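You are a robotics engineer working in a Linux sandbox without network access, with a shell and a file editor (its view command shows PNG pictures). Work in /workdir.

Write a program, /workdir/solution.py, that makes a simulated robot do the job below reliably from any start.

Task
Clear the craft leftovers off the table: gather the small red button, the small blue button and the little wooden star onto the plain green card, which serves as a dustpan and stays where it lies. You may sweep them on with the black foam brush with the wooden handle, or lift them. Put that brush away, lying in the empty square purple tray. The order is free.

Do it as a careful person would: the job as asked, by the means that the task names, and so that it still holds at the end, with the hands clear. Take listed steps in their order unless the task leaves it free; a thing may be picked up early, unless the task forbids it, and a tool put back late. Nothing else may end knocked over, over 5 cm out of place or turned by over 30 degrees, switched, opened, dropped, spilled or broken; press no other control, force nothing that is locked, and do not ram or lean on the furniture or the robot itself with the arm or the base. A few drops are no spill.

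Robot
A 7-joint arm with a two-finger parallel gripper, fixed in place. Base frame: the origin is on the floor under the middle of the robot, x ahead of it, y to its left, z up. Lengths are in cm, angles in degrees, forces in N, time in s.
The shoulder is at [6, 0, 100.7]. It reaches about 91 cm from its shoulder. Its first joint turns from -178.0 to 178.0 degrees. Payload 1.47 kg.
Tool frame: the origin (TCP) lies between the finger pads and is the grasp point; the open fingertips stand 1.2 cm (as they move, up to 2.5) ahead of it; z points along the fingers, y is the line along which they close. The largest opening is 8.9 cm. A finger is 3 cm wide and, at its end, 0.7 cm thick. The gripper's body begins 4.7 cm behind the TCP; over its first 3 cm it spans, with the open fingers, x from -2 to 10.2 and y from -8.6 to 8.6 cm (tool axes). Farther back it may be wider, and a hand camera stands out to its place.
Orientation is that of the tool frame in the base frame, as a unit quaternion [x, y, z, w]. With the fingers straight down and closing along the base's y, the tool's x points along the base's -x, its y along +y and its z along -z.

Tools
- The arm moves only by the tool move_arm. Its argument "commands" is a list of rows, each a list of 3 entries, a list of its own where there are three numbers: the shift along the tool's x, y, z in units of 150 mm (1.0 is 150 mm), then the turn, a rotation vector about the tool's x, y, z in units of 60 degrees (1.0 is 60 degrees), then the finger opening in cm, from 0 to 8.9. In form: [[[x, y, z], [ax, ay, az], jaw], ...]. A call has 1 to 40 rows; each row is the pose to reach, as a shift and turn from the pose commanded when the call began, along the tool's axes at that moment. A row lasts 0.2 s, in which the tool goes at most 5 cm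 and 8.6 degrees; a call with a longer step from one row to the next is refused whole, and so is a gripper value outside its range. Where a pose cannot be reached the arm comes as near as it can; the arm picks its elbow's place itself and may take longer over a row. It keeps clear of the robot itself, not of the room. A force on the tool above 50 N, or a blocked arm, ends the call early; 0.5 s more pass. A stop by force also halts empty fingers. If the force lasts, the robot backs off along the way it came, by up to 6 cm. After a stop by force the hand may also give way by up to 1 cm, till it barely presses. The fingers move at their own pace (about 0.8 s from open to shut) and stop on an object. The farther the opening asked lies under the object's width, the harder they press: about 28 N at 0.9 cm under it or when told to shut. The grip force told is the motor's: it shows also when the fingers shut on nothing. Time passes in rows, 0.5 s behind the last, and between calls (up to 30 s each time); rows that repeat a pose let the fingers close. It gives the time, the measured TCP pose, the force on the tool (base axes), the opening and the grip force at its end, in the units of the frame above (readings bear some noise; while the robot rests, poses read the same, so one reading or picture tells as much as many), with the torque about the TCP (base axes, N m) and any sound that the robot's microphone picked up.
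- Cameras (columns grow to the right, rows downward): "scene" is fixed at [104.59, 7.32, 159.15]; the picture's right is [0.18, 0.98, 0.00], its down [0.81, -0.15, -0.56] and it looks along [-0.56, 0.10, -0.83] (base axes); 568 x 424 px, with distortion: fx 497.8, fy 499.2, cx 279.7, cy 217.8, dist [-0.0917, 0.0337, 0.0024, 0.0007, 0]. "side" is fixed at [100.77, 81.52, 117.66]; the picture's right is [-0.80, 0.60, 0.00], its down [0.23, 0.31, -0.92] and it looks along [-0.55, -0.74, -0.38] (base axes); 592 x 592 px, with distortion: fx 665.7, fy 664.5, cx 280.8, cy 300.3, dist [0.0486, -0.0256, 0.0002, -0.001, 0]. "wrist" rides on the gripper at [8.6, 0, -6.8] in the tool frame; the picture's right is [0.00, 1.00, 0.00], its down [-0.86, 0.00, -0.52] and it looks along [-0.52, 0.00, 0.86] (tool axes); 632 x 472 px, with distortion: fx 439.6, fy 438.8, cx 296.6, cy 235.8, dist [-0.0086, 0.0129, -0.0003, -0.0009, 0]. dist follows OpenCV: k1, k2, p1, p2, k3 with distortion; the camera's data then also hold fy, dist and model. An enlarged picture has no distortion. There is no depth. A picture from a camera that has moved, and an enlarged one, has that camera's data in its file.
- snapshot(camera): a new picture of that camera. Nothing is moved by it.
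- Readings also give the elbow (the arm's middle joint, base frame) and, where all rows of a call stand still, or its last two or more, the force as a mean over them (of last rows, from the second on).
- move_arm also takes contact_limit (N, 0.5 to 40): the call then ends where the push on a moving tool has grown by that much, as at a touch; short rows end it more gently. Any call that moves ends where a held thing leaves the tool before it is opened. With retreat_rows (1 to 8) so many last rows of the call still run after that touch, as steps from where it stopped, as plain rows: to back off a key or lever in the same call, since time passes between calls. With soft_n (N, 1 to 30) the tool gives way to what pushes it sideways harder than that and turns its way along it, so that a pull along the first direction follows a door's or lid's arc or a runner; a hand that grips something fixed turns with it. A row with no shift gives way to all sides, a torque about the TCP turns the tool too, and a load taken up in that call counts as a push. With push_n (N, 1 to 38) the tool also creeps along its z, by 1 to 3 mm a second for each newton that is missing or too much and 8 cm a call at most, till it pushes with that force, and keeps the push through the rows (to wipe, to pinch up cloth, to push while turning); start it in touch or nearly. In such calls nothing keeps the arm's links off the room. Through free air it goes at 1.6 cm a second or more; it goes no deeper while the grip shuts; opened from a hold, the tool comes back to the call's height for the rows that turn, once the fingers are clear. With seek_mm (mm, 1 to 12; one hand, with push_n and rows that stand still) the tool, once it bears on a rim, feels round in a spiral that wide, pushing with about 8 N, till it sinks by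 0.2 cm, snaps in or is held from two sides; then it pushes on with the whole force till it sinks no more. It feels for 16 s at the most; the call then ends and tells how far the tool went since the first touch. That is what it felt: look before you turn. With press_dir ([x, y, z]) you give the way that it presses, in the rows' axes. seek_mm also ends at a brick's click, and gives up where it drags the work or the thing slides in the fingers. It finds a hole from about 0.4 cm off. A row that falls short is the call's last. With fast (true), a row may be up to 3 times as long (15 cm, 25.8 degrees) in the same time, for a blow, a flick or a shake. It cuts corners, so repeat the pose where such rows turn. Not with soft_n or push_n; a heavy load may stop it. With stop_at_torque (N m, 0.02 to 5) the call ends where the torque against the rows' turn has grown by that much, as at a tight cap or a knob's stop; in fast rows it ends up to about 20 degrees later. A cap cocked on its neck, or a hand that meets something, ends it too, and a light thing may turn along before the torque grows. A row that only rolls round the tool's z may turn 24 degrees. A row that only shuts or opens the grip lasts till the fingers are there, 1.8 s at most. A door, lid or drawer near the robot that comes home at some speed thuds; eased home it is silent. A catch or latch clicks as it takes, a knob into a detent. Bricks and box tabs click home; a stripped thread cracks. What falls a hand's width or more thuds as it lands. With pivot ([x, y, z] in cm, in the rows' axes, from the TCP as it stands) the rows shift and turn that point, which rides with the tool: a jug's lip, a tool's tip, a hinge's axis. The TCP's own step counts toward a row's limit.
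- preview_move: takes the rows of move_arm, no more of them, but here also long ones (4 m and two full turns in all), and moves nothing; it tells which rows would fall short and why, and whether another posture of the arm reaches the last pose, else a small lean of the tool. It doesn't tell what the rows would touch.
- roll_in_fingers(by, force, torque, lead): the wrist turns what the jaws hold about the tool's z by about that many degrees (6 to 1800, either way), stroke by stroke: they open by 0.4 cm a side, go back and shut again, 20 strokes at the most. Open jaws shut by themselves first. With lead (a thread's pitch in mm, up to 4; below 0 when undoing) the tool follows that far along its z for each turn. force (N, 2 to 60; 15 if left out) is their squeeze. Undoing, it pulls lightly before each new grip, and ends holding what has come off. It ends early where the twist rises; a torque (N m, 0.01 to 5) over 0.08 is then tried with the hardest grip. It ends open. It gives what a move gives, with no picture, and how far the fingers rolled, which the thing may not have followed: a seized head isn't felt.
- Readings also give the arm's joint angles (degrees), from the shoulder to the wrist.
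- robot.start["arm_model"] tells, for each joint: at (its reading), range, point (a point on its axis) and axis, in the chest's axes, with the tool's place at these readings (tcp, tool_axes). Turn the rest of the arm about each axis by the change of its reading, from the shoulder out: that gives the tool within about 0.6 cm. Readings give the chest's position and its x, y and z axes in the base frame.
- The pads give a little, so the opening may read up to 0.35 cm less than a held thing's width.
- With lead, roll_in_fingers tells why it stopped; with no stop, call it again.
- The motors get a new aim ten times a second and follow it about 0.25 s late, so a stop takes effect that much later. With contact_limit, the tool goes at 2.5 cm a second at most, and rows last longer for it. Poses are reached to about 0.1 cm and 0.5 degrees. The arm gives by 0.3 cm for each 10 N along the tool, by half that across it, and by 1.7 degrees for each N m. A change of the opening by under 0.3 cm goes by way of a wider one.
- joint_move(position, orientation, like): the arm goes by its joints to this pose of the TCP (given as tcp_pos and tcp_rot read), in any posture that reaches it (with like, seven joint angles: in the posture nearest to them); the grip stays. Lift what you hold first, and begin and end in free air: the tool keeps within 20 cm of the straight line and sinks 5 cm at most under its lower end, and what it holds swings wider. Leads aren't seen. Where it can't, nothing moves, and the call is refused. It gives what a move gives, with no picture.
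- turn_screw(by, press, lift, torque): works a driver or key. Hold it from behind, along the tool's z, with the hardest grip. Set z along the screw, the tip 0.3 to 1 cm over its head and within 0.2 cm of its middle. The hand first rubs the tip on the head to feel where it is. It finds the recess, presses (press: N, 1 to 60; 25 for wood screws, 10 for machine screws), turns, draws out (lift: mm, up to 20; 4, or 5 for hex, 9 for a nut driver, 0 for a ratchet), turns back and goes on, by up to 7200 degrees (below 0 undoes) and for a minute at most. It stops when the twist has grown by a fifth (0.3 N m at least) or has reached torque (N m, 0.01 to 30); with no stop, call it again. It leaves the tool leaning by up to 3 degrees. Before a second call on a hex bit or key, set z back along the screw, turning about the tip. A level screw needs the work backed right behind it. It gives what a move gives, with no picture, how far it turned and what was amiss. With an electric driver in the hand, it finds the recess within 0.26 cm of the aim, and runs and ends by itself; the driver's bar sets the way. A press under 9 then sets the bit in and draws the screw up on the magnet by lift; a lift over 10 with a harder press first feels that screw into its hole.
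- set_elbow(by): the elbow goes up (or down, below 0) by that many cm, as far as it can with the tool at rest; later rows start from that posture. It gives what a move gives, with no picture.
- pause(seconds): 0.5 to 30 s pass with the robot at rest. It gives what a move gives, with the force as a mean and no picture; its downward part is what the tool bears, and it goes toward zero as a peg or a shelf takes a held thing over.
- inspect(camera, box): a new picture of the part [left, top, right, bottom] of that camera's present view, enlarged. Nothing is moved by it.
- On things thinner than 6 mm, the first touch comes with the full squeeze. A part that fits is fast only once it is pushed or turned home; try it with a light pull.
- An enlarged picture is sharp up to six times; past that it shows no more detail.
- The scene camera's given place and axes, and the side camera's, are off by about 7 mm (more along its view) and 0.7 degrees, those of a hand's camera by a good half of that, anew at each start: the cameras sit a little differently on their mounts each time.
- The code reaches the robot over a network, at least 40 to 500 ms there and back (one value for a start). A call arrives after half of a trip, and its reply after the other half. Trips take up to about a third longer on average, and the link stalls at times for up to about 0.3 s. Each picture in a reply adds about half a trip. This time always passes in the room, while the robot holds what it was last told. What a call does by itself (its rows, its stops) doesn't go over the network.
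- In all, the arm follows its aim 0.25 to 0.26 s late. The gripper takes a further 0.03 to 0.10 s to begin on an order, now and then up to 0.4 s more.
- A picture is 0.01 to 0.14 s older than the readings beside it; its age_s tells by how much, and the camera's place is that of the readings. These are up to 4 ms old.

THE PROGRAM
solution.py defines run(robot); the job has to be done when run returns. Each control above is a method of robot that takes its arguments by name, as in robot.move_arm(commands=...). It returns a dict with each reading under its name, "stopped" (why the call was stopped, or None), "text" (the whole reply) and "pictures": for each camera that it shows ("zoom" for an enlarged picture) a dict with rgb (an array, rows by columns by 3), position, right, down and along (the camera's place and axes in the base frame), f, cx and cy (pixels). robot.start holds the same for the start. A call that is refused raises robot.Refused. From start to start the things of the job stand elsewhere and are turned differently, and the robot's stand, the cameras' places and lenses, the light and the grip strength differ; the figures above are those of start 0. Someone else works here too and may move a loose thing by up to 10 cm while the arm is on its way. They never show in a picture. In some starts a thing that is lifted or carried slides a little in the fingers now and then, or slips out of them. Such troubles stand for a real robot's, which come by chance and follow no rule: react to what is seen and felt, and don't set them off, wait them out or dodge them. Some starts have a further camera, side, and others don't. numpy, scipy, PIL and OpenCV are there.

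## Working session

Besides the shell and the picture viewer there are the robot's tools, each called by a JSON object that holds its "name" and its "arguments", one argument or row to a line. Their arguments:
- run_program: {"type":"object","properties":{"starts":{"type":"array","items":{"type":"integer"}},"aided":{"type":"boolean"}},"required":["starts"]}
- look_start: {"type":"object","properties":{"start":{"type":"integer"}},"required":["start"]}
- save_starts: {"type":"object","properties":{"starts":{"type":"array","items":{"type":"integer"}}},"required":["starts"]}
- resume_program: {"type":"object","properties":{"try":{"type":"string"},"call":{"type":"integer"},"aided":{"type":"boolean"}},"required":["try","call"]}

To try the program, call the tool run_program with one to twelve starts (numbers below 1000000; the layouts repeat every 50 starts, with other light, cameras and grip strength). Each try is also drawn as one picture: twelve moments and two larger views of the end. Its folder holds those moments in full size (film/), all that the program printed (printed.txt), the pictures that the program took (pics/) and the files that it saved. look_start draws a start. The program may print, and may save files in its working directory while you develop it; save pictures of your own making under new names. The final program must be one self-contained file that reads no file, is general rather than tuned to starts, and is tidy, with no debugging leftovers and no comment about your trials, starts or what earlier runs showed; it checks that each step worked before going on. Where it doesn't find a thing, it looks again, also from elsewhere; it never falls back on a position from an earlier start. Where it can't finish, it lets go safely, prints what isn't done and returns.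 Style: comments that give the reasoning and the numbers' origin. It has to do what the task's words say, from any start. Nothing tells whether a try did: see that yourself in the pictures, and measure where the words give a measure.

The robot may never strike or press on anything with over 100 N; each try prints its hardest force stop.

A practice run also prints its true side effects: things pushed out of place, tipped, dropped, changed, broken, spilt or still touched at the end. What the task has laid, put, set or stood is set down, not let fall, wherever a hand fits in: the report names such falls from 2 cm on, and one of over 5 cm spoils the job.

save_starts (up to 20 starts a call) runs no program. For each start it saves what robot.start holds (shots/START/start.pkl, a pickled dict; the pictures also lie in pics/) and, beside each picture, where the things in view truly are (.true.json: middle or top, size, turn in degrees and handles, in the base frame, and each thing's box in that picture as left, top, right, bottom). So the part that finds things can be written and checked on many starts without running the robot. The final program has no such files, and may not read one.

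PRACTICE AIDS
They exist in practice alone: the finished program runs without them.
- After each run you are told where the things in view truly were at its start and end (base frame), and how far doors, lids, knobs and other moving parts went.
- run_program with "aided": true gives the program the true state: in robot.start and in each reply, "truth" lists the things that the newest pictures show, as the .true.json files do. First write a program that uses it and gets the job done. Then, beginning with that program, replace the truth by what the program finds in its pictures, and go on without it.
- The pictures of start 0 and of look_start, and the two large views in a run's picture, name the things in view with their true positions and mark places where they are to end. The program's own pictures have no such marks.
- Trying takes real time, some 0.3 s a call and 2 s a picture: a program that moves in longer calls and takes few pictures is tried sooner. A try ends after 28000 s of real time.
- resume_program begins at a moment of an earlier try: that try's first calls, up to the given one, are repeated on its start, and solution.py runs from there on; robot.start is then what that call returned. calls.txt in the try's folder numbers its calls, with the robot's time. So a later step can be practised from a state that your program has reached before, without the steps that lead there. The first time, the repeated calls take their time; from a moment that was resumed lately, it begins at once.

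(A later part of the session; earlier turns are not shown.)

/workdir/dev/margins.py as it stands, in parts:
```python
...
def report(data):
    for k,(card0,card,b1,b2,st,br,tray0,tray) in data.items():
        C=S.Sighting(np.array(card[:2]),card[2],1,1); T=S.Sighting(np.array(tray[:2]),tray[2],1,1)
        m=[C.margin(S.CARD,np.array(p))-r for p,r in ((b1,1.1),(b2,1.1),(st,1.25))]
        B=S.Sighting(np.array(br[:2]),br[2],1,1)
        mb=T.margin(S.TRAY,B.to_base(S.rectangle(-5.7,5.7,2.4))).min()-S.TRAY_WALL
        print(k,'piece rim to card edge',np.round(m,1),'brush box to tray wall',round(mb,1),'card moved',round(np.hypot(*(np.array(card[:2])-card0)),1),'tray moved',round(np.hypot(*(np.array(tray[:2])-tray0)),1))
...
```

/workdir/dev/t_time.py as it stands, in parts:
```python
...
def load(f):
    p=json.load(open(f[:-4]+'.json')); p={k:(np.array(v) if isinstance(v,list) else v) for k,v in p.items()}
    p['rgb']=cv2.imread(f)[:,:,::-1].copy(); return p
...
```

View /workdir/dev/o.png

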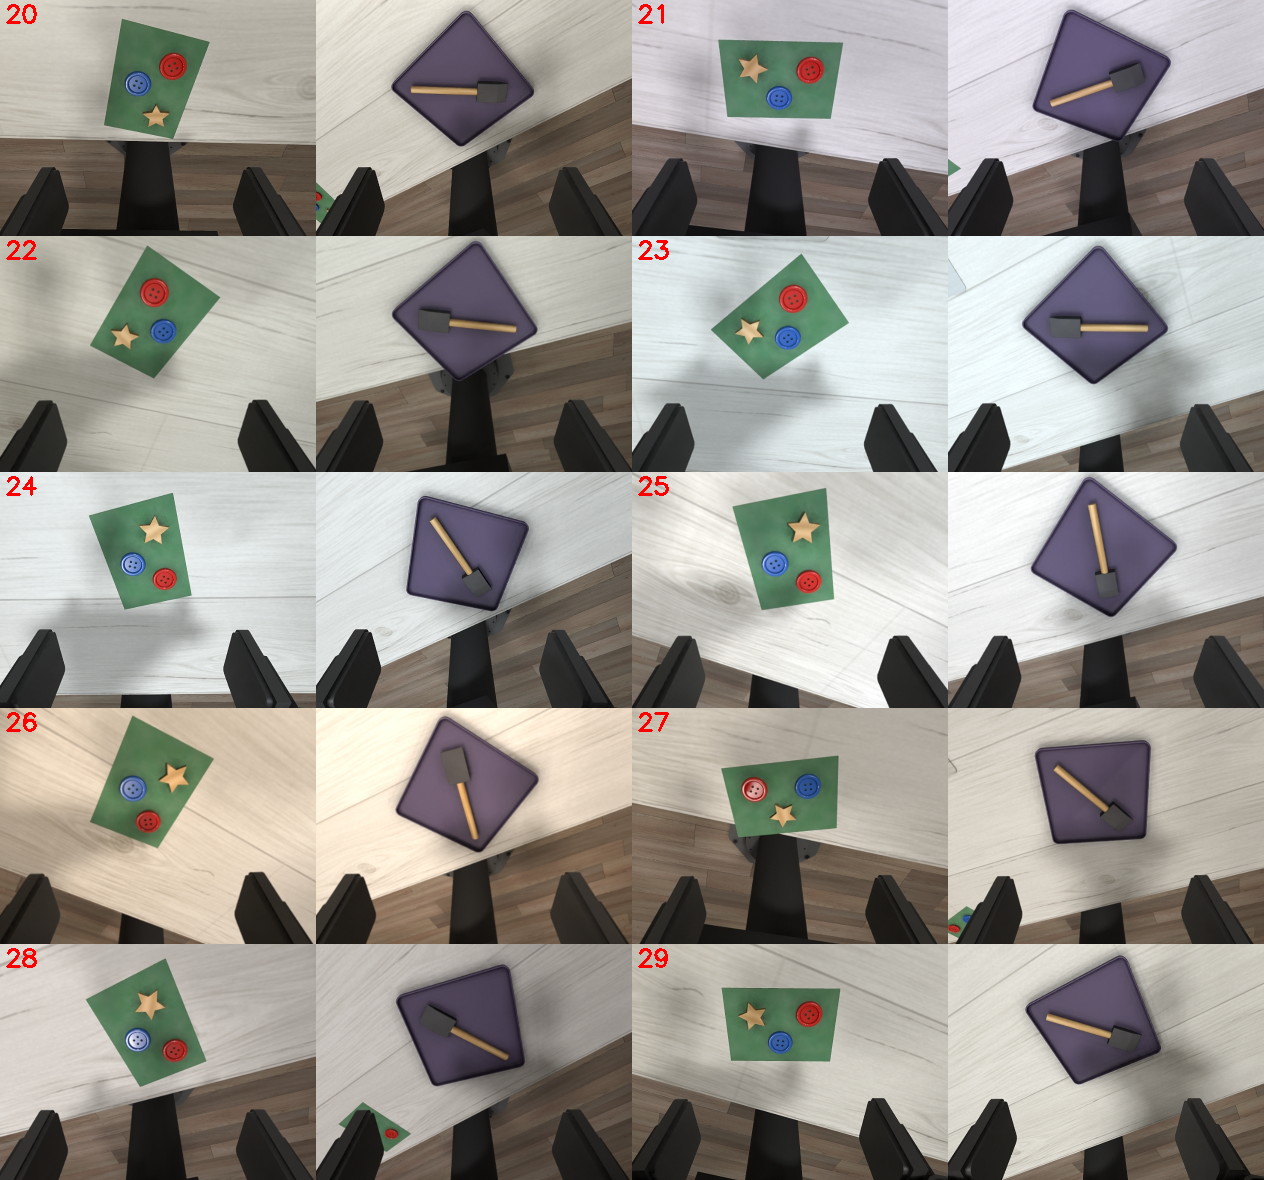

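```bash
cd /workdir && python3 - <<'EOF'
import json,glob
f=glob.glob('shots/0/pics/*scene*.true.json')[0]
d=json.load(open(f))
for t in (d if isinstance(d,list) else d.get('things',d)):
    if isinstance(t,dict) and any(k in str(t.get('name')) for k in ('card blank','brush','tray')): print(t)
EOF
sed -i 's/C=S.Sighting(np.array(card\[:2\]),card\[2\],1,1)/C=S.Sighting(np.array(card[:2]),card[2]+90,1,1)/' dev/margins.py; python3 dev/margins.py
python3 - <<'EOF'
import cv2,glob,numpy as np
n=['062','064','067','069','074','078','080','103','105','108','113','120']
t=[]
for k in n:
    im=cv2.resize(cv2.imread(f'/workdir/runs/029_start27/pics/{k}_wrist.png'),(421,315),interpolation=cv2.INTER_AREA); cv2.putText(im,k,(5,22),0,0.8,(0,0,255),2); t.append(im)
cv2.imwrite('/workdir/dev/o.png',np.vstack([np.hstack(t[i:i+3]) for i in range(0,12,3)]))
EOF
```

```text
{'name': 'card blank', 'centre': [62.5, 6.2, 76.0], 'size': [6.6, 9.2, 0.0], 'yaw': 7.0, 'tilt': 0, 'foot_top_z': [76.0, 76.0], 'box': [202, 265, 259, 309]}
{'name': 'foam paste brush', 'centre': [66.5, 24.2, 76.4], 'size': [11.4, 2.4, 0.9], 'yaw': -33.0, 'tilt': 0, 'foot_top_z': [76.0, 76.9], 'box': [317, 261, 345, 316]}
{'name': 'die tray', 'centre': [66.3, -8.2, 76.5], 'size': [12.5, 12.5, 1.0], 'yaw': -67.0, 'tilt': 0, 'foot_top_z': [76.0, 77.0], 'box': [108, 274, 199, 363]}
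20 piece rim to card edge [1. 1. 1.] brush box to tray wall 0.5 card moved 0.0 tray moved 0.0
21 piece rim to card edge [0.9 1.1 0.7] brush box to tray wall 0.6 card moved 0.1 tray moved 0.0
22 piece rim to card edge [1.  1.1 0.8] brush box to tray wall 0.8 card moved 0.1 tray moved 0.0
23 piece rim to card edge [1.  1.1 0.7] brush box to tray wall 0.7 card moved 0.0 tray moved 0.0
24 piece rim to card edge [1.1 1.  0.7] brush box to tray wall 0.6 card moved 0.0 tray moved 0.0
25 piece rim to card edge [1.  1.  0.6] brush box to tray wall 0.7 card moved 0.0 tray moved 0.0
26 piece rim to card edge [1. 1. 1.] brush box to tray wall 0.8 card moved 0.2 tray moved 0.0
27 piece rim to card edge [1.1 0.8 0.9] brush box to tray wall 0.9 card moved 0.0 tray moved 0.0
28 piece rim to card edge [1. 1. 1.] brush box to tray wall 0.6 card moved 0.1 tray moved 0.0
29 piece rim to card edge [0.9 0.9 1.1] brush box to tray wall 0.7 card moved 0.0 tray moved 0.0
```

View /workdir/dev/o.png

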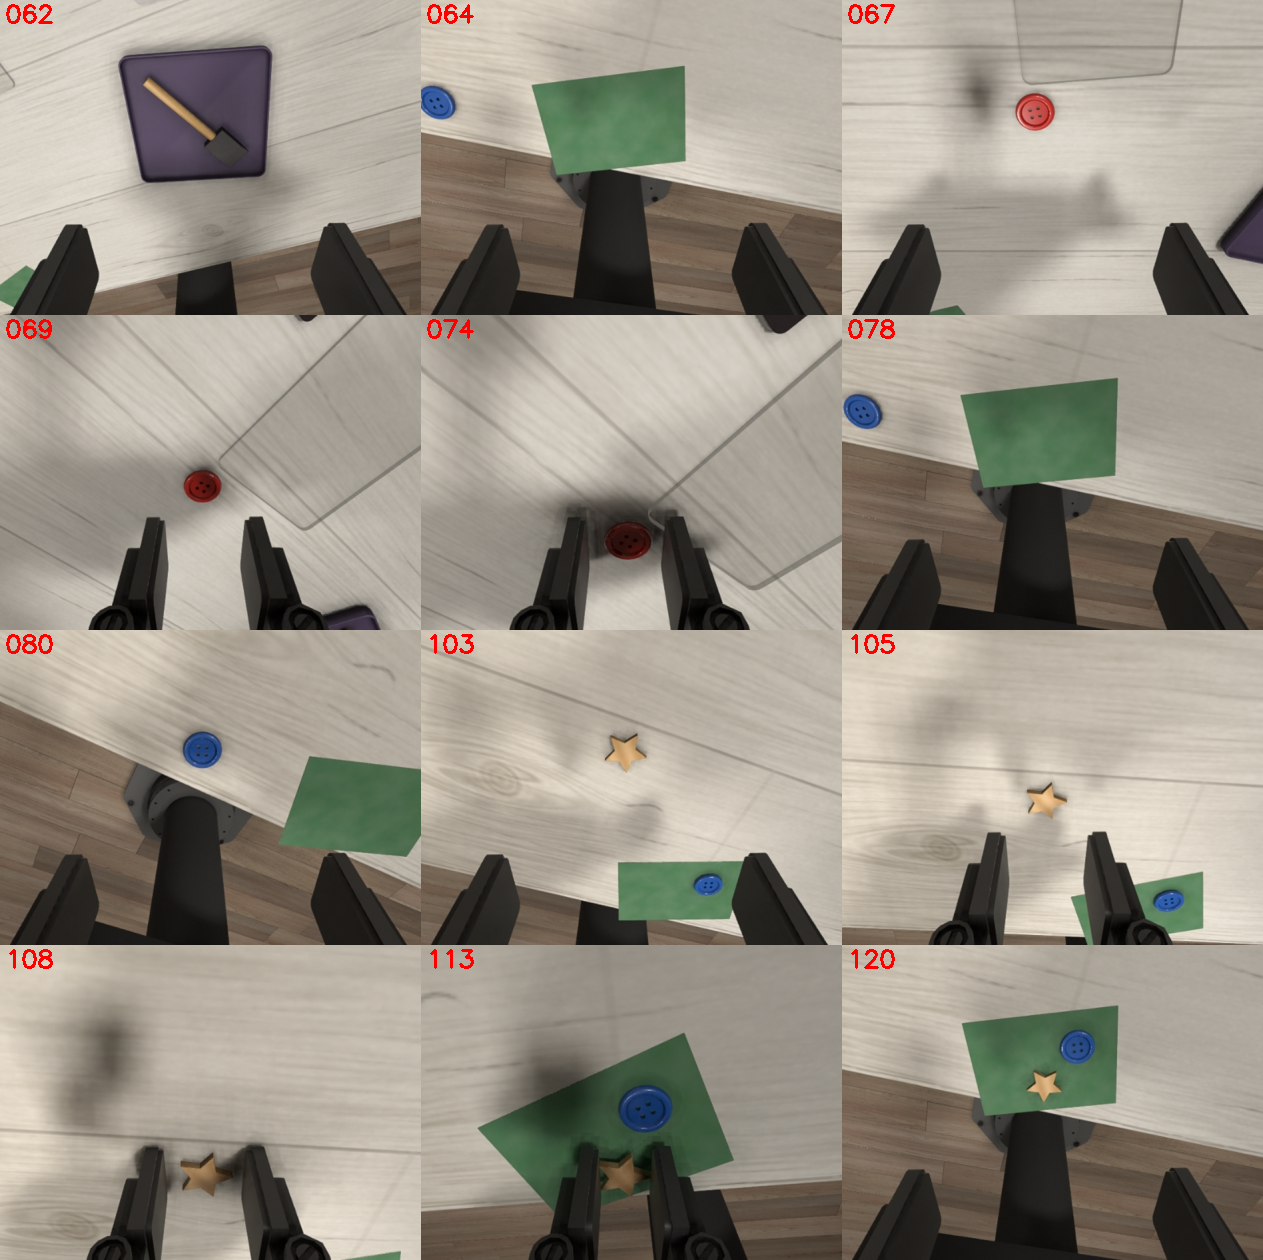

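{"name": "run_program", "arguments": {
  "starts": [30,31,32,33,34,35,36,37,38,39]
}}

```text
start 30: the program ran to its end; ended at 206 s after 124 calls; force stops 0; side effects: none; picture: runs/030_start30/film.png
truly, at the start (base frame, cm): button middle [73.1, 31.6, 76.2], turned -15.0 degrees; card blank middle [70.9, 2.2, 76.0], turned -29.0 degrees; button middle [51.1, 26.1, 76.2], turned 80.0 degrees; wooden star middle [69.4, 21.8, 76.2], turned -109.0 degrees; foam paste brush middle [56.6, 21.3, 76.4], turned 172.0 degrees; die tray middle [66.7, -16.9, 76.5], turned -81.0 degrees
truly, at the end (base frame, cm): button middle [69.9, 2.6, 76.2], turned 32.0 degrees; card blank middle [70.9, 2.2, 76.0], turned -29.0 degrees; button middle [70.3, 0.0, 76.2], turned 77.0 degrees; wooden star middle [73.1, 1.9, 76.2], turned -132.0 degrees; foam paste brush middle [66.4, -16.7, 76.8], turned 145.0 degrees; die tray middle [66.7, -16.9, 76.5], turned -81.0 degrees; frosted plastic shim middle [86.5, -18.5, 76.0], turned -97.0 degrees; cutting plate middle [84.5, 3.1, 76.1], turned -85.0 degrees; card blank middle [82.5, -44.5, 76.0], turned -86.0 degrees; magnetic sheet middle [91.7, 12.0, 76.3], turned -93.0 degrees; cutting plate middle [91.7, 12.0, 76.1], turned -93.0 degrees; piece of tape middle [96.2, 8.7, 76.5], turned -93.0 degrees; card blank middle [82.0, -53.0, 76.0], turned -93.0 degrees; card strip middle [96.2, 11.6, 76.5], turned -93.0 degrees
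truly, parts that move: calendar door turns from 0 (shut) to 115 (open) degrees: -0 at the start, -0 to -0 on the way, -0 at the end; calendar door turns from 0 (shut) to 115 (open) degrees: 3 at the start, 3 to 3 on the way, 3 at the end; calendar door turns from 0 (shut) to 115 (open) degrees: -0 at the start, -0 to -0 on the way, -0 at the end; calendar door turns from 0 (shut) to 115 (open) degrees: -0 at the start, -0 to -0 on the way, -0 at the end
Setback (red button): it slipped out of the fingers.
Done: both buttons and the star lie on the card, and the brush lies in the tray.

start 31: the program ran to its end; ended at 221 s after 118 calls; force stops 0; side effects: none; picture: runs/030_start31/film.png
truly, at the start (base frame, cm): button middle [67.5, 13.7, 76.2], turned -136.0 degrees; card blank middle [49.5, 10.1, 76.0], turned -127.0 degrees; button middle [65.9, -5.3, 76.2], turned 81.0 degrees; wooden star middle [59.0, 37.3, 76.2], turned -139.0 degrees; foam paste brush middle [51.2, -7.1, 76.4], turned 119.0 degrees; die tray middle [61.0, -35.3, 76.5], turned 52.0 degrees; cutting plate middle [79.5, 3.1, 76.1], turned -85.0 degrees
truly, at the end (base frame, cm): button middle [48.8, 9.1, 76.2], turned -137.0 degrees; card blank middle [49.5, 10.1, 76.0], turned -127.0 degrees; button middle [52.0, 9.7, 76.2], turned 87.0 degrees; wooden star middle [48.4, 12.4, 76.2], turned -84.0 degrees; foam paste brush middle [60.8, -34.9, 76.8], turned 98.0 degrees; die tray middle [61.0, -35.3, 76.5], turned 52.0 degrees; card blank middle [77.5, -44.5, 76.0], turned -86.0 degrees; card blank middle [77.0, -53.0, 76.0], turned -93.0 degrees; frosted plastic shim middle [81.5, -18.5, 76.0], turned -97.0 degrees; card blank middle [91.0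, -47.0, 76.0], turned -96.0 degrees; folder flap middle [95.0, -35.5, 76.2], turned to -0.2 degrees (shut 0.0, open 165.0); embossing folder middle [95.0, -35.5, 76.1], turned -85.0 degrees; punch lever middle [95.0, -59.8, 80.9], turned to -0.0 degrees (shut 0.0, open 14.0); lever punch middle [96.0, -60.0, 77.8], turned -102.0 degrees
truly, parts that move: folder flap turns from 0 (shut) to 165 (open) degrees: -0.2 at the start, -0.2 to -0.2 on the way, -0.2 at the end; punch lever turns from 0 (shut) to 14 (open) degrees: -0 at the start, -0 to -0 on the way, -0 at the end; calendar door turns from 0 (shut) to 115 (open) degrees: -0 at the start, -0 to -0 on the way, -0 at the end; calendar door turns from 0 (shut) to 115 (open) degrees: 3 at the start, 3 to 3 on the way, 3 at the end; calendar door turns from 0 (shut) to 115 (open) degrees: -0 at the start, -0 to -0 on the way, -0 at the end; torn end flap turns from 75 (shut) to 0 (open) degrees: -0 at the start, -0 to -0 on the way, -0 at the end; calendar door turns from 0 (shut) to 115 (open) degrees: -0 at the start, -0 to -0 on the way, -0 at the end
Done: both buttons and the star lie on the card, and the brush lies in the tray.

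start 32: the program ran to its end; ended at 234 s after 136 calls; force stops 0; side effects: none; picture: runs/030_start32/film.png
truly, at the start (base frame, cm): button middle [49.8, 12.3, 76.2], turned -55.0 degrees; card blank middle [45.0, 20.2, 76.0], turned -25.0 degrees; button middle [63.2, 20.1, 76.2], turned 98.0 degrees; wooden star middle [59.0, 23.1, 76.2], turned -58.0 degrees; foam paste brush middle [61.8, 12.3, 76.4], turned 66.0 degrees; die tray middle [47.7, -24.9, 76.5], turned 66.0 degrees; frosted plastic shim middle [76.5, -13.5, 76.0], turned -97.0 degrees; card blank middle [72.5, -39.5, 76.0], turned -86.0 degrees; card blank middle [72.0, -48.0, 76.0], turned -93.0 degrees; cutting plate middle [74.5, 8.1, 76.1], turned -85.0 degrees
truly, at the end (base frame, cm): button middle [43.9, 20.7, 76.2], turned 26.0 degrees; card blank middle [45.0, 20.2, 76.0], turned -25.0 degrees; button middle [45.2, 17.5, 76.2], turned 102.0 degrees; wooden star middle [47.1, 21.7, 76.2], turned -54.0 degrees; foam paste brush middle [47.8, -24.7, 76.8], turned 21.0 degrees; die tray middle [47.7, -24.9, 76.5], turned 66.0 degrees; card blank middle [72.5, -39.5, 76.0], turned -86.0 degrees; frosted plastic shim middle [76.5, -13.5, 76.0], turned -97.0 degrees; card blank middle [72.0, -48.0, 76.0], turned -93.0 degrees; card blank middle [86.0, -42.0, 76.0], turned -96.0 degrees; folder flap middle [90.0, -30.5, 76.2], turned to -0.2 degrees (shut 0.0, open 165.0); embossing folder middle [90.0, -30.5, 76.1], turned -85.0 degrees
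truly, parts that move: folder flap turns from 0 (shut) to 165 (open) degrees: -0.2 at the start, -0.2 to -0.2 on the way, -0.2 at the end
Setback (brush): it slipped out of the fingers.
Done: both buttons and the star lie on the card, and the brush lies in the tray.

start 33: the program ran to its end; ended at 191 s after 127 calls; force stops 0; side effects: none; picture: runs/030_start33/film.png
truly, at the start (base frame, cm): button middle [53.7, 7.7, 76.2], turned -103.0 degrees; card blank middle [62.2, 25.1, 76.0], turned 20.0 degrees; button middle [45.2, -2.6, 76.2], turned 37.0 degrees; wooden star middle [53.2, 19.5, 76.2], turned -132.0 degrees; foam paste brush middle [63.2, -7.1, 76.4], turned 34.0 degrees; die tray middle [46.3, -23.3, 76.5], turned -123.0 degrees; cutting plate middle [74.5, 3.1, 76.1], turned -85.0 degrees; magnetic sheet middle [81.7, 12.0, 76.3], turned -93.0 degrees; cutting plate middle [81.7, 12.0, 76.1], turned -93.0 degrees
truly, at the end (base frame, cm): button middle [60.9, 24.7, 76.2], turned -127.0 degrees; card blank middle [62.2, 25.1, 76.0], turned 20.0 degrees; button middle [64.0, 23.5, 76.2], turned 44.0 degrees; wooden star middle [62.8, 27.6, 76.2], turned -78.0 degrees; foam paste brush middle [46.4, -23.2, 76.8], turned 12.0 degrees; die tray middle [46.3, -23.3, 76.5], turned -123.0 degrees; frosted plastic shim middle [76.5, -18.5, 76.0], turned -97.0 degrees; card blank middle [72.5, -44.5, 76.0], turned -86.0 degrees; cutting plate middle [74.5, 3.1, 76.1], turned -85.0 degrees
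truly, parts that move: torn end flap turns from 75 (shut) to 0 (open) degrees: -0 at the start, -0 to -0 on the way, -0 at the end; calendar door turns from 0 (shut) to 115 (open) degrees: 7 at the start, 7 to 7 on the way, 7 at the end; calendar door turns from 0 (shut) to 115 (open) degrees: -0 at the start, -0 to -0 on the way, -0 at the end; calendar door turns from 0 (shut) to 115 (open) degrees: -0 at the start, -0 to -0 on the way, -0 at the end; calendar door turns from 0 (shut) to 115 (open) degrees: -0 at the start, -0 to -0 on the way, -0 at the end; calendar door turns from 0 (shut) to 115 (open) degrees: -0 at the start, -0 to -0 on the way, -0 at the end; calendar door turns from 0 (shut) to 115 (open) degrees: 3 at the start, 3 to 3 on the way, 3 at the end; calendar door turns from 0 (shut) to 115 (open) degrees: -0 at the start, -0 to -0 on the way, -0 at the end
Setback (brush): it slipped out of the fingers.
Done: both buttons and the star lie on the card, and the brush lies in the tray.

start 34: the program ran to its end; ended at 215 s after 118 calls; force stops 0; side effects: none; picture: runs/030_start34/film.png
truly, at the start (base frame, cm): button middle [64.3, 27.5, 76.2], turned 36.0 degrees; card blank middle [55.1, 31.6, 76.0], turned 153.0 degrees; button middle [68.0, 15.8, 76.2], turned -65.0 degrees; wooden star middle [50.9, 50.5, 76.2], turned 10.0 degrees; foam paste brush middle [67.2, 1.0, 76.4], turned 86.0 degrees; die tray middle [50.7, -20.5, 76.5], turned 101.0 degrees
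truly, at the end (base frame, cm): button middle [54.1, 32.1, 76.2], turned 103.0 degrees; card blank middle [55.1, 31.6, 76.0], turned 153.0 degrees; button middle [55.2, 29.0, 76.2], turned -57.0 degrees; wooden star middle [57.2, 33.2, 76.2], turned -13.0 degrees; foam paste brush middle [50.6, -20.2, 76.8], turned 57.0 degrees; die tray middle [50.7, -20.5, 76.5], turned 101.0 degrees; frosted plastic shim middle [81.5, -18.5, 76.0], turned -97.0 degrees; card blank middle [77.5, -44.5, 76.0], turned -86.0 degrees; cutting plate middle [79.5, 3.1, 76.1], turned -85.0 degrees; card blank middle [77.0, -53.0, 76.0], turned -93.0 degrees
truly, parts that move: torn end flap turns from 75 (shut) to 0 (open) degrees: -0 at the start, -0 to -0 on the way, -0 at the end; calendar door turns from 0 (shut) to 115 (open) degrees: 7 at the start, 7 to 7 on the way, 7 at the end; calendar door turns from 0 (shut) to 115 (open) degrees: 7 at the start, 7 to 7 on the way, 7 at the end; calendar door turns from 0 (shut) to 115 (open) degrees: -0 at the start, -0 to -0 on the way, -0 at the end; calendar door turns from 0 (shut) to 115 (open) degrees: -0 at the start, -0 to -0 on the way, -0 at the end
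Done: both buttons and the star lie on the card, and the brush lies in the tray.

start 35: the program ran to its end; ended at 196 s after 128 calls; force stops 0; side effects: none; picture: runs/030_start35/film.png
truly, at the start (base frame, cm): button middle [43.9, 26.5, 76.2], turned 16.0 degrees; card blank middle [57.1, 18.8, 76.0], turned -160.0 degrees; button middle [55.4, -6.1, 76.2], turned -11.0 degrees; wooden star middle [50.0, 27.2, 76.2], turned -123.0 degrees; foam paste brush middle [61.8, -11.0, 76.4], turned -66.0 degrees; die tray middle [46.0, -20.1, 76.5], turned 55.0 degrees
truly, at the end (base frame, cm): button middle [56.0, 18.4, 76.2], turned -40.0 degrees; card blank middle [57.1, 18.8, 76.0], turned -160.0 degrees; button middle [58.9, 17.0, 76.2], turned -4.0 degrees; wooden star middle [57.7, 21.2, 76.2], turned -81.0 degrees; foam paste brush middle [45.9, -20.3, 76.8], turned -81.0 degrees; die tray middle [46.0, -20.1, 76.5], turned 55.0 degrees; frosted plastic shim middle [76.5, -23.5, 76.0], turned -97.0 degrees; cutting plate middle [74.5, -1.9, 76.1], turned -85.0 degrees; card blank middle [72.5, -49.5, 76.0], turned -86.0 degrees
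truly, parts that move: torn end flap turns from 75 (shut) to 0 (open) degrees: -0 at the start, -0 to -0 on the way, -0 at the end; calendar door turns from 0 (shut) to 115 (open) degrees: 7 at the start, 7 to 7 on the way, 7 at the end; calendar door turns from 0 (shut) to 115 (open) degrees: -0 at the start, -0 to -0 on the way, -0 at the end; calendar door turns from 0 (shut) to 115 (open) degrees: -0 at the start, -0 to -0 on the way, -0 at the end; calendar door turns from 0 (shut) to 115 (open) degrees: -0 at the start, -0 to -0 on the way, -0 at the end; calendar door turns from 0 (shut) to 115 (open) degrees: 3 at the start, 3 to 3 on the way, 3 at the end; calendar door turns from 0 (shut) to 115 (open) degrees: -0 at the start, -0 to -0 on the way, -0 at the end; calendar door turns from 0 (shut) to 115 (open) degrees: -0 at the start, -0 to -0 on the way, -0 at the end
Setback (brush): the fingers shut to 0.6 cm with 0 N, and so not on it.
Done: both buttons and the star lie on the card, and the brush lies in the tray.

start 36: the program ran to its end; ended at 192 s after 118 calls; force stops 0; side effects: none; picture: runs/030_start36/film.png
truly, at the start (base frame, cm): button middle [57.3, 5.6, 76.2], turned -2.0 degrees; card blank middle [67.0, 3.1, 76.0], turned -56.0 degrees; button middle [51.7, 8.1, 76.2], turned 45.0 degrees; wooden star middle [52.7, 19.6, 76.2], turned -81.0 degrees; foam paste brush middle [54.4, -24.6, 76.4], turned -135.0 degrees; die tray middle [55.8, -49.2, 76.5], turned -141.0 degrees
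truly, at the end (base frame, cm): button middle [66.4, 4.1, 76.2], turned 67.0 degrees; card blank middle [67.0, 3.1, 76.0], turned -56.0 degrees; button middle [65.7, 0.9, 76.2], turned 41.0 degrees; wooden star middle [69.7, 3.3, 76.2], turned -115.0 degrees; foam paste brush middle [55.6, -49.2, 76.8], turned 173.0 degrees; die tray middle [55.8, -49.2, 76.5], turned -141.0 degrees; card blank middle [82.5, -49.5, 76.0], turned -86.0 degrees; card blank middle [82.0, -58.0, 76.0], turned -93.0 degrees; frosted plastic shim middle [86.5, -23.5, 76.0], turned -97.0 degrees
truly, parts that move: calendar door turns from 0 (shut) to 115 (open) degrees: -0 at the start, -0 to -0 on the way, -0 at the end; torn end flap turns from 75 (shut) to 0 (open) degrees: -0 at the start, -0 to -0 on the way, -0 at the end; calendar door turns from 0 (shut) to 115 (open) degrees: -0 at the start, -0 to -0 on the way, -0 at the end; calendar door turns from 0 (shut) to 115 (open) degrees: -0 at the start, -0 to -0 on the way, -0 at the end
Done: both buttons and the star lie on the card, and the brush lies in the tray.

start 37: the program ran to its end; ended at 182 s after 112 calls; force stops 0; side effects: none; picture: runs/030_start37/film.png
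truly, at the start (base frame, cm): button middle [62.7, 38.2, 76.2], turned 55.0 degrees; card blank middle [49.3, 26.6, 76.0], turned 91.0 degrees; button middle [55.1, 8.3, 76.2], turned 122.0 degrees; wooden star middle [71.1, 47.1, 76.2], turned -88.0 degrees; foam paste brush middle [67.6, -8.9, 76.4], turned 41.0 degrees; die tray middle [52.8, -10.5, 76.5], turned 26.0 degrees
truly, at the end (base frame, cm): button middle [49.3, 28.3, 76.2], turned 77.0 degrees; card blank middle [49.3, 26.6, 76.0], turned 91.0 degrees; button middle [47.7, 26.2, 76.2], turned 116.0 degrees; wooden star middle [50.8, 25.3, 76.2], turned -156.0 degrees; foam paste brush middle [52.6, -10.2, 76.8], turned 72.0 degrees; die tray middle [52.8, -10.5, 76.5], turned 26.0 degrees; frosted plastic shim middle [81.5, -18.5, 76.0], turned -97.0 degrees; cutting plate middle [79.5, 3.1, 76.1], turned -85.0 degrees; magnetic sheet middle [86.7, 12.0, 76.3], turned -93.0 degrees; cutting plate middle [86.7, 12.0, 76.1], turned -93.0 degrees
truly, parts that move: calendar door turns from 0 (shut) to 115 (open) degrees: -0 at the start, -0 to -0 on the way, -0 at the end; calendar door turns from 0 (shut) to 115 (open) degrees: -0 at the start, -0 to -0 on the way, -0 at the end; calendar door turns from 0 (shut) to 115 (open) degrees: 3 at the start, 3 to 3 on the way, 3 at the end; calendar door turns from 0 (shut) to 115 (open) degrees: -0 at the start, -0 to -0 on the way, -0 at the end; torn end flap turns from 75 (shut) to 0 (open) degrees: -0 at the start, -0 to -0 on the way, -0 at the end; calendar door turns from 0 (shut) to 115 (open) degrees: -0 at the start, -0 to -0 on the way, -0 at the end; calendar door turns from 0 (shut) to 115 (open) degrees: 7 at the start, 7 to 7 on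 the way, 7 at the end
Setback (red button): it slipped out of the fingers.
Done: both buttons and the star lie on the card, and the brush lies in the tray.

start 38: the program ran to its end; ended at 187 s after 112 calls; force stops 0; side effects: none; picture: runs/030_start38/film.png
truly, at the start (base frame, cm): button middle [61.5, 5.1, 76.2], turned -44.0 degrees; card blank middle [59.9, 14.1, 76.0], turned 170.0 degrees; button middle [67.3, 10.3, 76.2], turned 129.0 degrees; wooden star middle [74.3, 13.6, 76.2], turned -97.0 degrees; foam paste brush middle [57.2, -7.4, 76.4], turned -20.0 degrees; die tray middle [57.2, -22.5, 76.5], turned -133.0 degrees
truly, at the end (base frame, cm): button middle [58.7, 14.4, 76.2], turned -95.0 degrees; card blank middle [59.9, 14.1, 76.0], turned 170.0 degrees; button middle [60.7, 11.6, 76.2], turned 133.0 degrees; wooden star middle [61.6, 16.2, 76.2], turned -92.0 degrees; foam paste brush middle [57.4, -22.5, 76.8], turned 3.0 degrees; die tray middle [57.2, -22.5, 76.5], turned -133.0 degrees; frosted plastic shim middle [86.5, -23.5, 76.0], turned -97.0 degrees; cutting plate middle [84.5, -1.9, 76.1], turned -85.0 degrees; card blank middle [82.5, -49.5, 76.0], turned -86.0 degrees
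truly, parts that move: folded tape end turns from 0 (shut) to 90 (open) degrees: -0.1 at the start, -0.1 to -0.1 on the way, -0.1 at the end; calendar door turns from 0 (shut) to 115 (open) degrees: -0 at the start, -0 to -0 on the way, -0 at the end; calendar door turns from 0 (shut) to 115 (open) degrees: -0 at the start, -0 to -0 on the way, -0 at the end; calendar door turns from 0 (shut) to 115 (open) degrees: -0 at the start, -0 to -0 on the way, -0 at the end; calendar cover turns from 88 (shut) to 0 (open) degrees: -0.1 at the start, -0.1 to -0.1 on the way, -0.1 at the end
Done: both buttons and the star lie on the card, and the brush lies in the tray.

start 39: the program ran to its end; ended at 198 s after 139 calls; force stops 0; side effects: none; picture: runs/030_start39/film.png
truly, at the start (base frame, cm): button middle [57.1, 38.8, 76.2], turned 91.0 degrees; card blank middle [67.0, 7.9, 76.0], turned -9.0 degrees; button middle [68.7, -1.7, 76.2], turned -125.0 degrees; wooden star middle [59.7, 34.0, 76.2], turned -35.0 degrees; foam paste brush middle [53.4, 14.1, 76.4], turned 116.0 degrees; die tray middle [68.2, -23.5, 76.5], turned 25.0 degrees
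truly, at the end (base frame, cm): button middle [68.4, 9.9, 76.2], turned 36.0 degrees; card blank middle [67.0, 7.9, 76.0], turned -9.0 degrees; button middle [67.8, 5.5, 76.2], turned -127.0 degrees; wooden star middle [66.1, 8.0, 76.2], turned -114.0 degrees; foam paste brush middle [68.2, -23.2, 76.8], turned 72.0 degrees; die tray middle [68.2, -23.5, 76.5], turned 25.0 degrees; frosted plastic shim middle [86.5, -23.5, 76.0], turned -97.0 degrees; cutting plate middle [84.5, -1.9, 76.1], turned -85.0 degrees; card blank middle [82.5, -49.5, 76.0], turned -86.0 degrees; folder flap middle [100.0, -40.5, 76.2], turned to -0.2 degrees (shut 0.0, open 165.0); embossing folder middle [100.0, -40.5, 76.1], turned -85.0 degrees; card blank middle [82.0, -58.0, 76.0], turned -93.0 degrees; magnetic sheet middle [91.7, 7.0, 76.3], turned -93.0 degrees; cutting plate middle [91.7, 7.0, 76.1], turned -93.0 degrees; piece of tape middle [96.2, 3.7, 76.5], turned -93.0 degrees; card blank middle [96.0, -52.0, 76.0], turned -96.0 degrees
truly, parts that move: calendar door turns from 0 (shut) to 115 (open) degrees: -0 at the start, -0 to -0 on the way, -0 at the end; calendar door turns from 0 (shut) to 115 (open) degrees: -0 at the start, -0 to -0 on the way, -0 at the end; folder flap turns from 0 (shut) to 165 (open) degrees: -0.2 at the start, -0.2 to -0.2 on the way, -0.2 at the end; calendar door turns from 0 (shut) to 115 (open) degrees: -0 at the start, -0 to -0 on the way, -0 at the end; calendar door turns from 0 (shut) to 115 (open) degrees: 3 at the start, 3 to 3 on the way, 3 at the end
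Setback (blue button): it slipped out of the fingers.
Done: both buttons and the star lie on the card, and the brush lies in the tray.
```

```bash
cd /workdir && cat > dev/m30.py <<'EOF'
import sys; sys.path.insert(0,'dev')
from margins import report
report({
30:((70.9,2.2),(70.9,2.2,-29),(69.9,2.6),(70.3,0),(73.1,1.9),(66.4,-16.7,145),(66.7,-16.9),(66.7,-16.9,-81)),
31:((49.5,10.1),(49.5,10.1,-127),(48.8,9.1),(52,9.7),(48.4,12.4),(60.8,-34.9,98),(61,-35.3),(61,-35.3,52)),
32:((45,20.2),(45,20.2,-25),(43.9,20.7),(45.2,17.5),(47.1,21.7),(47.8,-24.7,21),(47.7,-24.9),(47.7,-24.9,66)),
33:((62.2,25.1),(62.2,25.1,20),(60.9,24.7),(64,23.5),(62.8,27.6),(46.4,-23.2,12),(46.3,-23.3),(46.3,-23.3,-123)),
34:((55.1,31.6),(55.1,31.6,153),(54.1,32.1),(55.2,29),(57.2,33.2),(50.6,-20.2,57),(50.7,-20.5),(50.7,-20.5,101)),
35:((57.1,18.8),(57.1,18.8,-160),(56,18.4),(58.9,17),(57.7,21.2),(45.9,-20.3,-81),(46,-20.1),(46,-20.1,55)),
36:((67,3.1),(67,3.1,-56),(66.4,4.1),(65.7,.9),(69.7,3.3),(55.6,-49.2,173),(55.8,-49.2),(55.8,-49.2,-141)),
37:((49.3,26.6),(49.3,26.6,91),(49.3,28.3),(47.7,26.2),(50.8,25.3),(52.6,-10.2,72),(52.8,-10.5),(52.8,-10.5,26)),
38:((59.9,14.1),(59.9,14.1,170),(58.7,14.4),(60.7,11.6),(61.6,16.2),(57.4,-22.5,3),(57.2,-22.5),(57.2,-22.5,-133)),
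39:((67,7.9),(67,7.9,-9),(68.4,9.9),(67.8,5.5),(66.1,8),(68.2,-23.2,72),(68.2,-23.5),(68.2,-23.5,25)),
})
EOF
python3 dev/m30.py; cat > dev/ends.py <<'EOF'
import cv2,glob,numpy as np,sys
tiles=[]
for d in sorted(glob.glob(f'/workdir/runs/{sys.argv[1]}_start*')):
    fs=sorted(glob.glob(d+'/pics/*wrist.png'))[-2:]
    t=np.hstack([cv2.resize(cv2.imread(f),(316,236),interpolation=cv2.INTER_AREA) for f in fs]); cv2.putText(t,d.split('start')[-1],(5,22),0,0.8,(0,0,255),2); tiles.append(t)
if len(tiles)%2: tiles.append(tiles[0]*0)
cv2.imwrite('/workdir/dev/o.png',np.vstack([np.hstack(tiles[i:i+2]) for i in range(0,len(tiles),2)]))
EOF
python3 dev/ends.py 030; python3 - <<'EOF'
import cv2,glob,numpy as np
fs=sorted(glob.glob('/workdir/runs/030_start35/pics/*wrist.png'))[9:21]
t=[]
for f in fs:
    im=cv2.resize(cv2.imread(f),(421,315),interpolation=cv2.INTER_AREA); cv2.putText(im,f.split('/')[-1][:3],(5,22),0,0.8,(0,0,255),2); t.append(im)
cv2.imwrite('/workdir/dev/o2.png',np.vstack([np.hstack(t[i:i+3]) for i in range(0,12,3)]))
EOF
```

```text
30 piece rim to card edge [ 1.1  1.3 -0. ] brush box to tray wall 0.7 card moved 0.0 tray moved 0.0
31 piece rim to card edge [1.  1.  0.9] brush box to tray wall 0.6 card moved 0.0 tray moved 0.0
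32 piece rim to card edge [1.  0.9 0.8] brush box to tray wall 0.8 card moved 0.0 tray moved 0.0
33 piece rim to card edge [0.8 1.1 0.6] brush box to tray wall 0.9 card moved 0.0 tray moved 0.0
34 piece rim to card edge [1.1 0.9 0.9] brush box to tray wall 0.7 card moved 0.0 tray moved 0.0
35 piece rim to card edge [1.  1.1 0.7] brush box to tray wall 0.7 card moved 0.0 tray moved 0.0
36 piece rim to card edge [1.  1.1 0.7] brush box to tray wall 0.8 card moved 0.0 tray moved 0.0
37 piece rim to card edge [0.5 1.8 0.7] brush box to tray wall 0.6 card moved 0.0 tray moved 0.0
38 piece rim to card edge [1.  1.  0.7] brush box to tray wall 0.8 card moved 0.0 tray moved 0.0
39 piece rim to card edge [1.1 1.  1.1] brush box to tray wall 0.6 card moved 0.0 tray moved 0.0
```

View /workdir/dev/o.png

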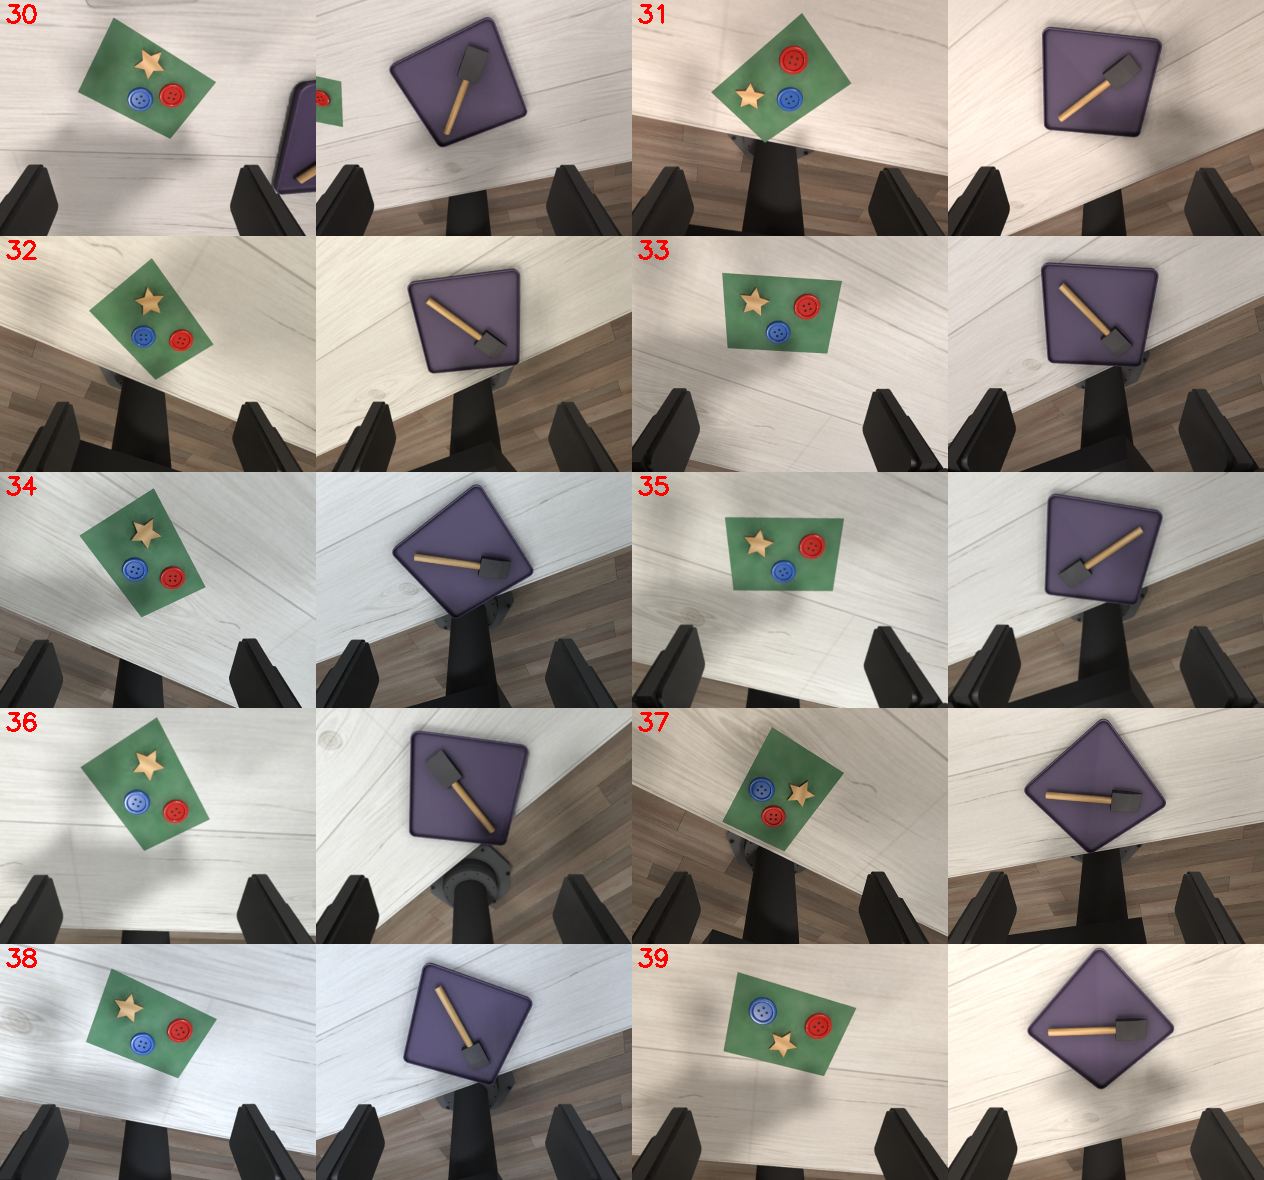

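View /workdir/dev/o2.png

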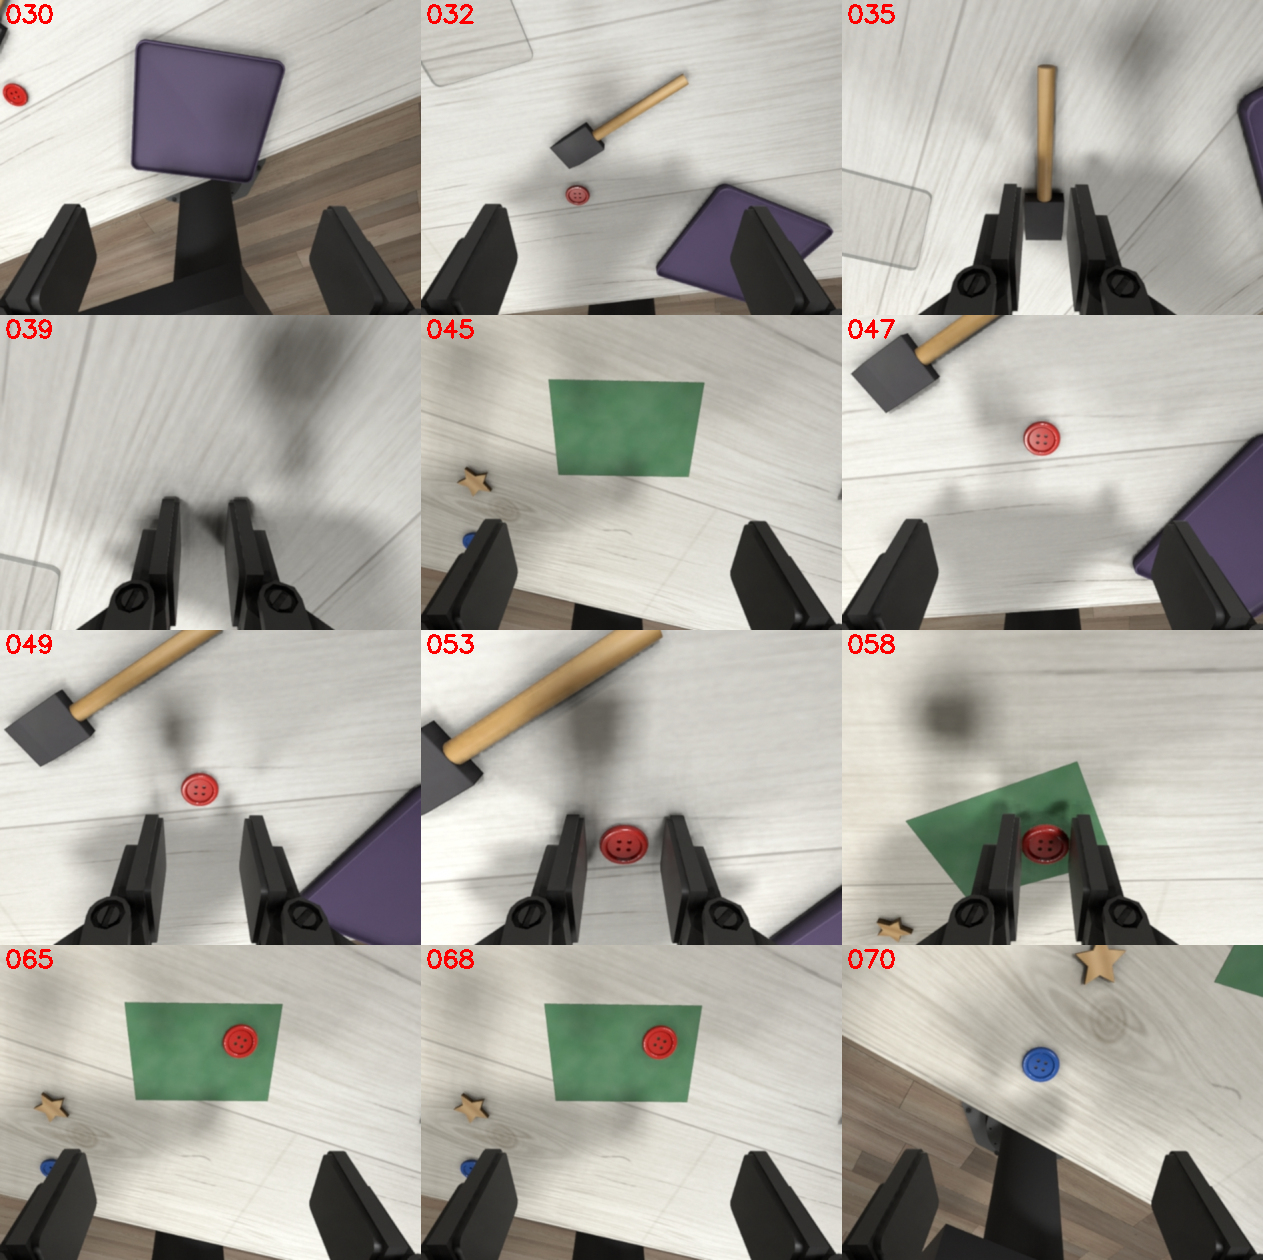

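```bash
cd /workdir && python3 - <<'EOF'
import cv2,glob,numpy as np
fs=sorted(glob.glob('/workdir/runs/030_start30/pics/*wrist.png'))[-24:]
t=[]
for f in fs:
    im=cv2.resize(cv2.imread(f),(316,236),interpolation=cv2.INTER_AREA); cv2.putText(im,f.split('/')[-1][:3],(5,22),0,0.8,(0,0,255),2); t.append(im)
cv2.imwrite('/workdir/dev/o2.png',np.vstack([np.hstack(t[i:i+4]) for i in range(0,24,4)]))
EOF
```

```text
(no output)
```

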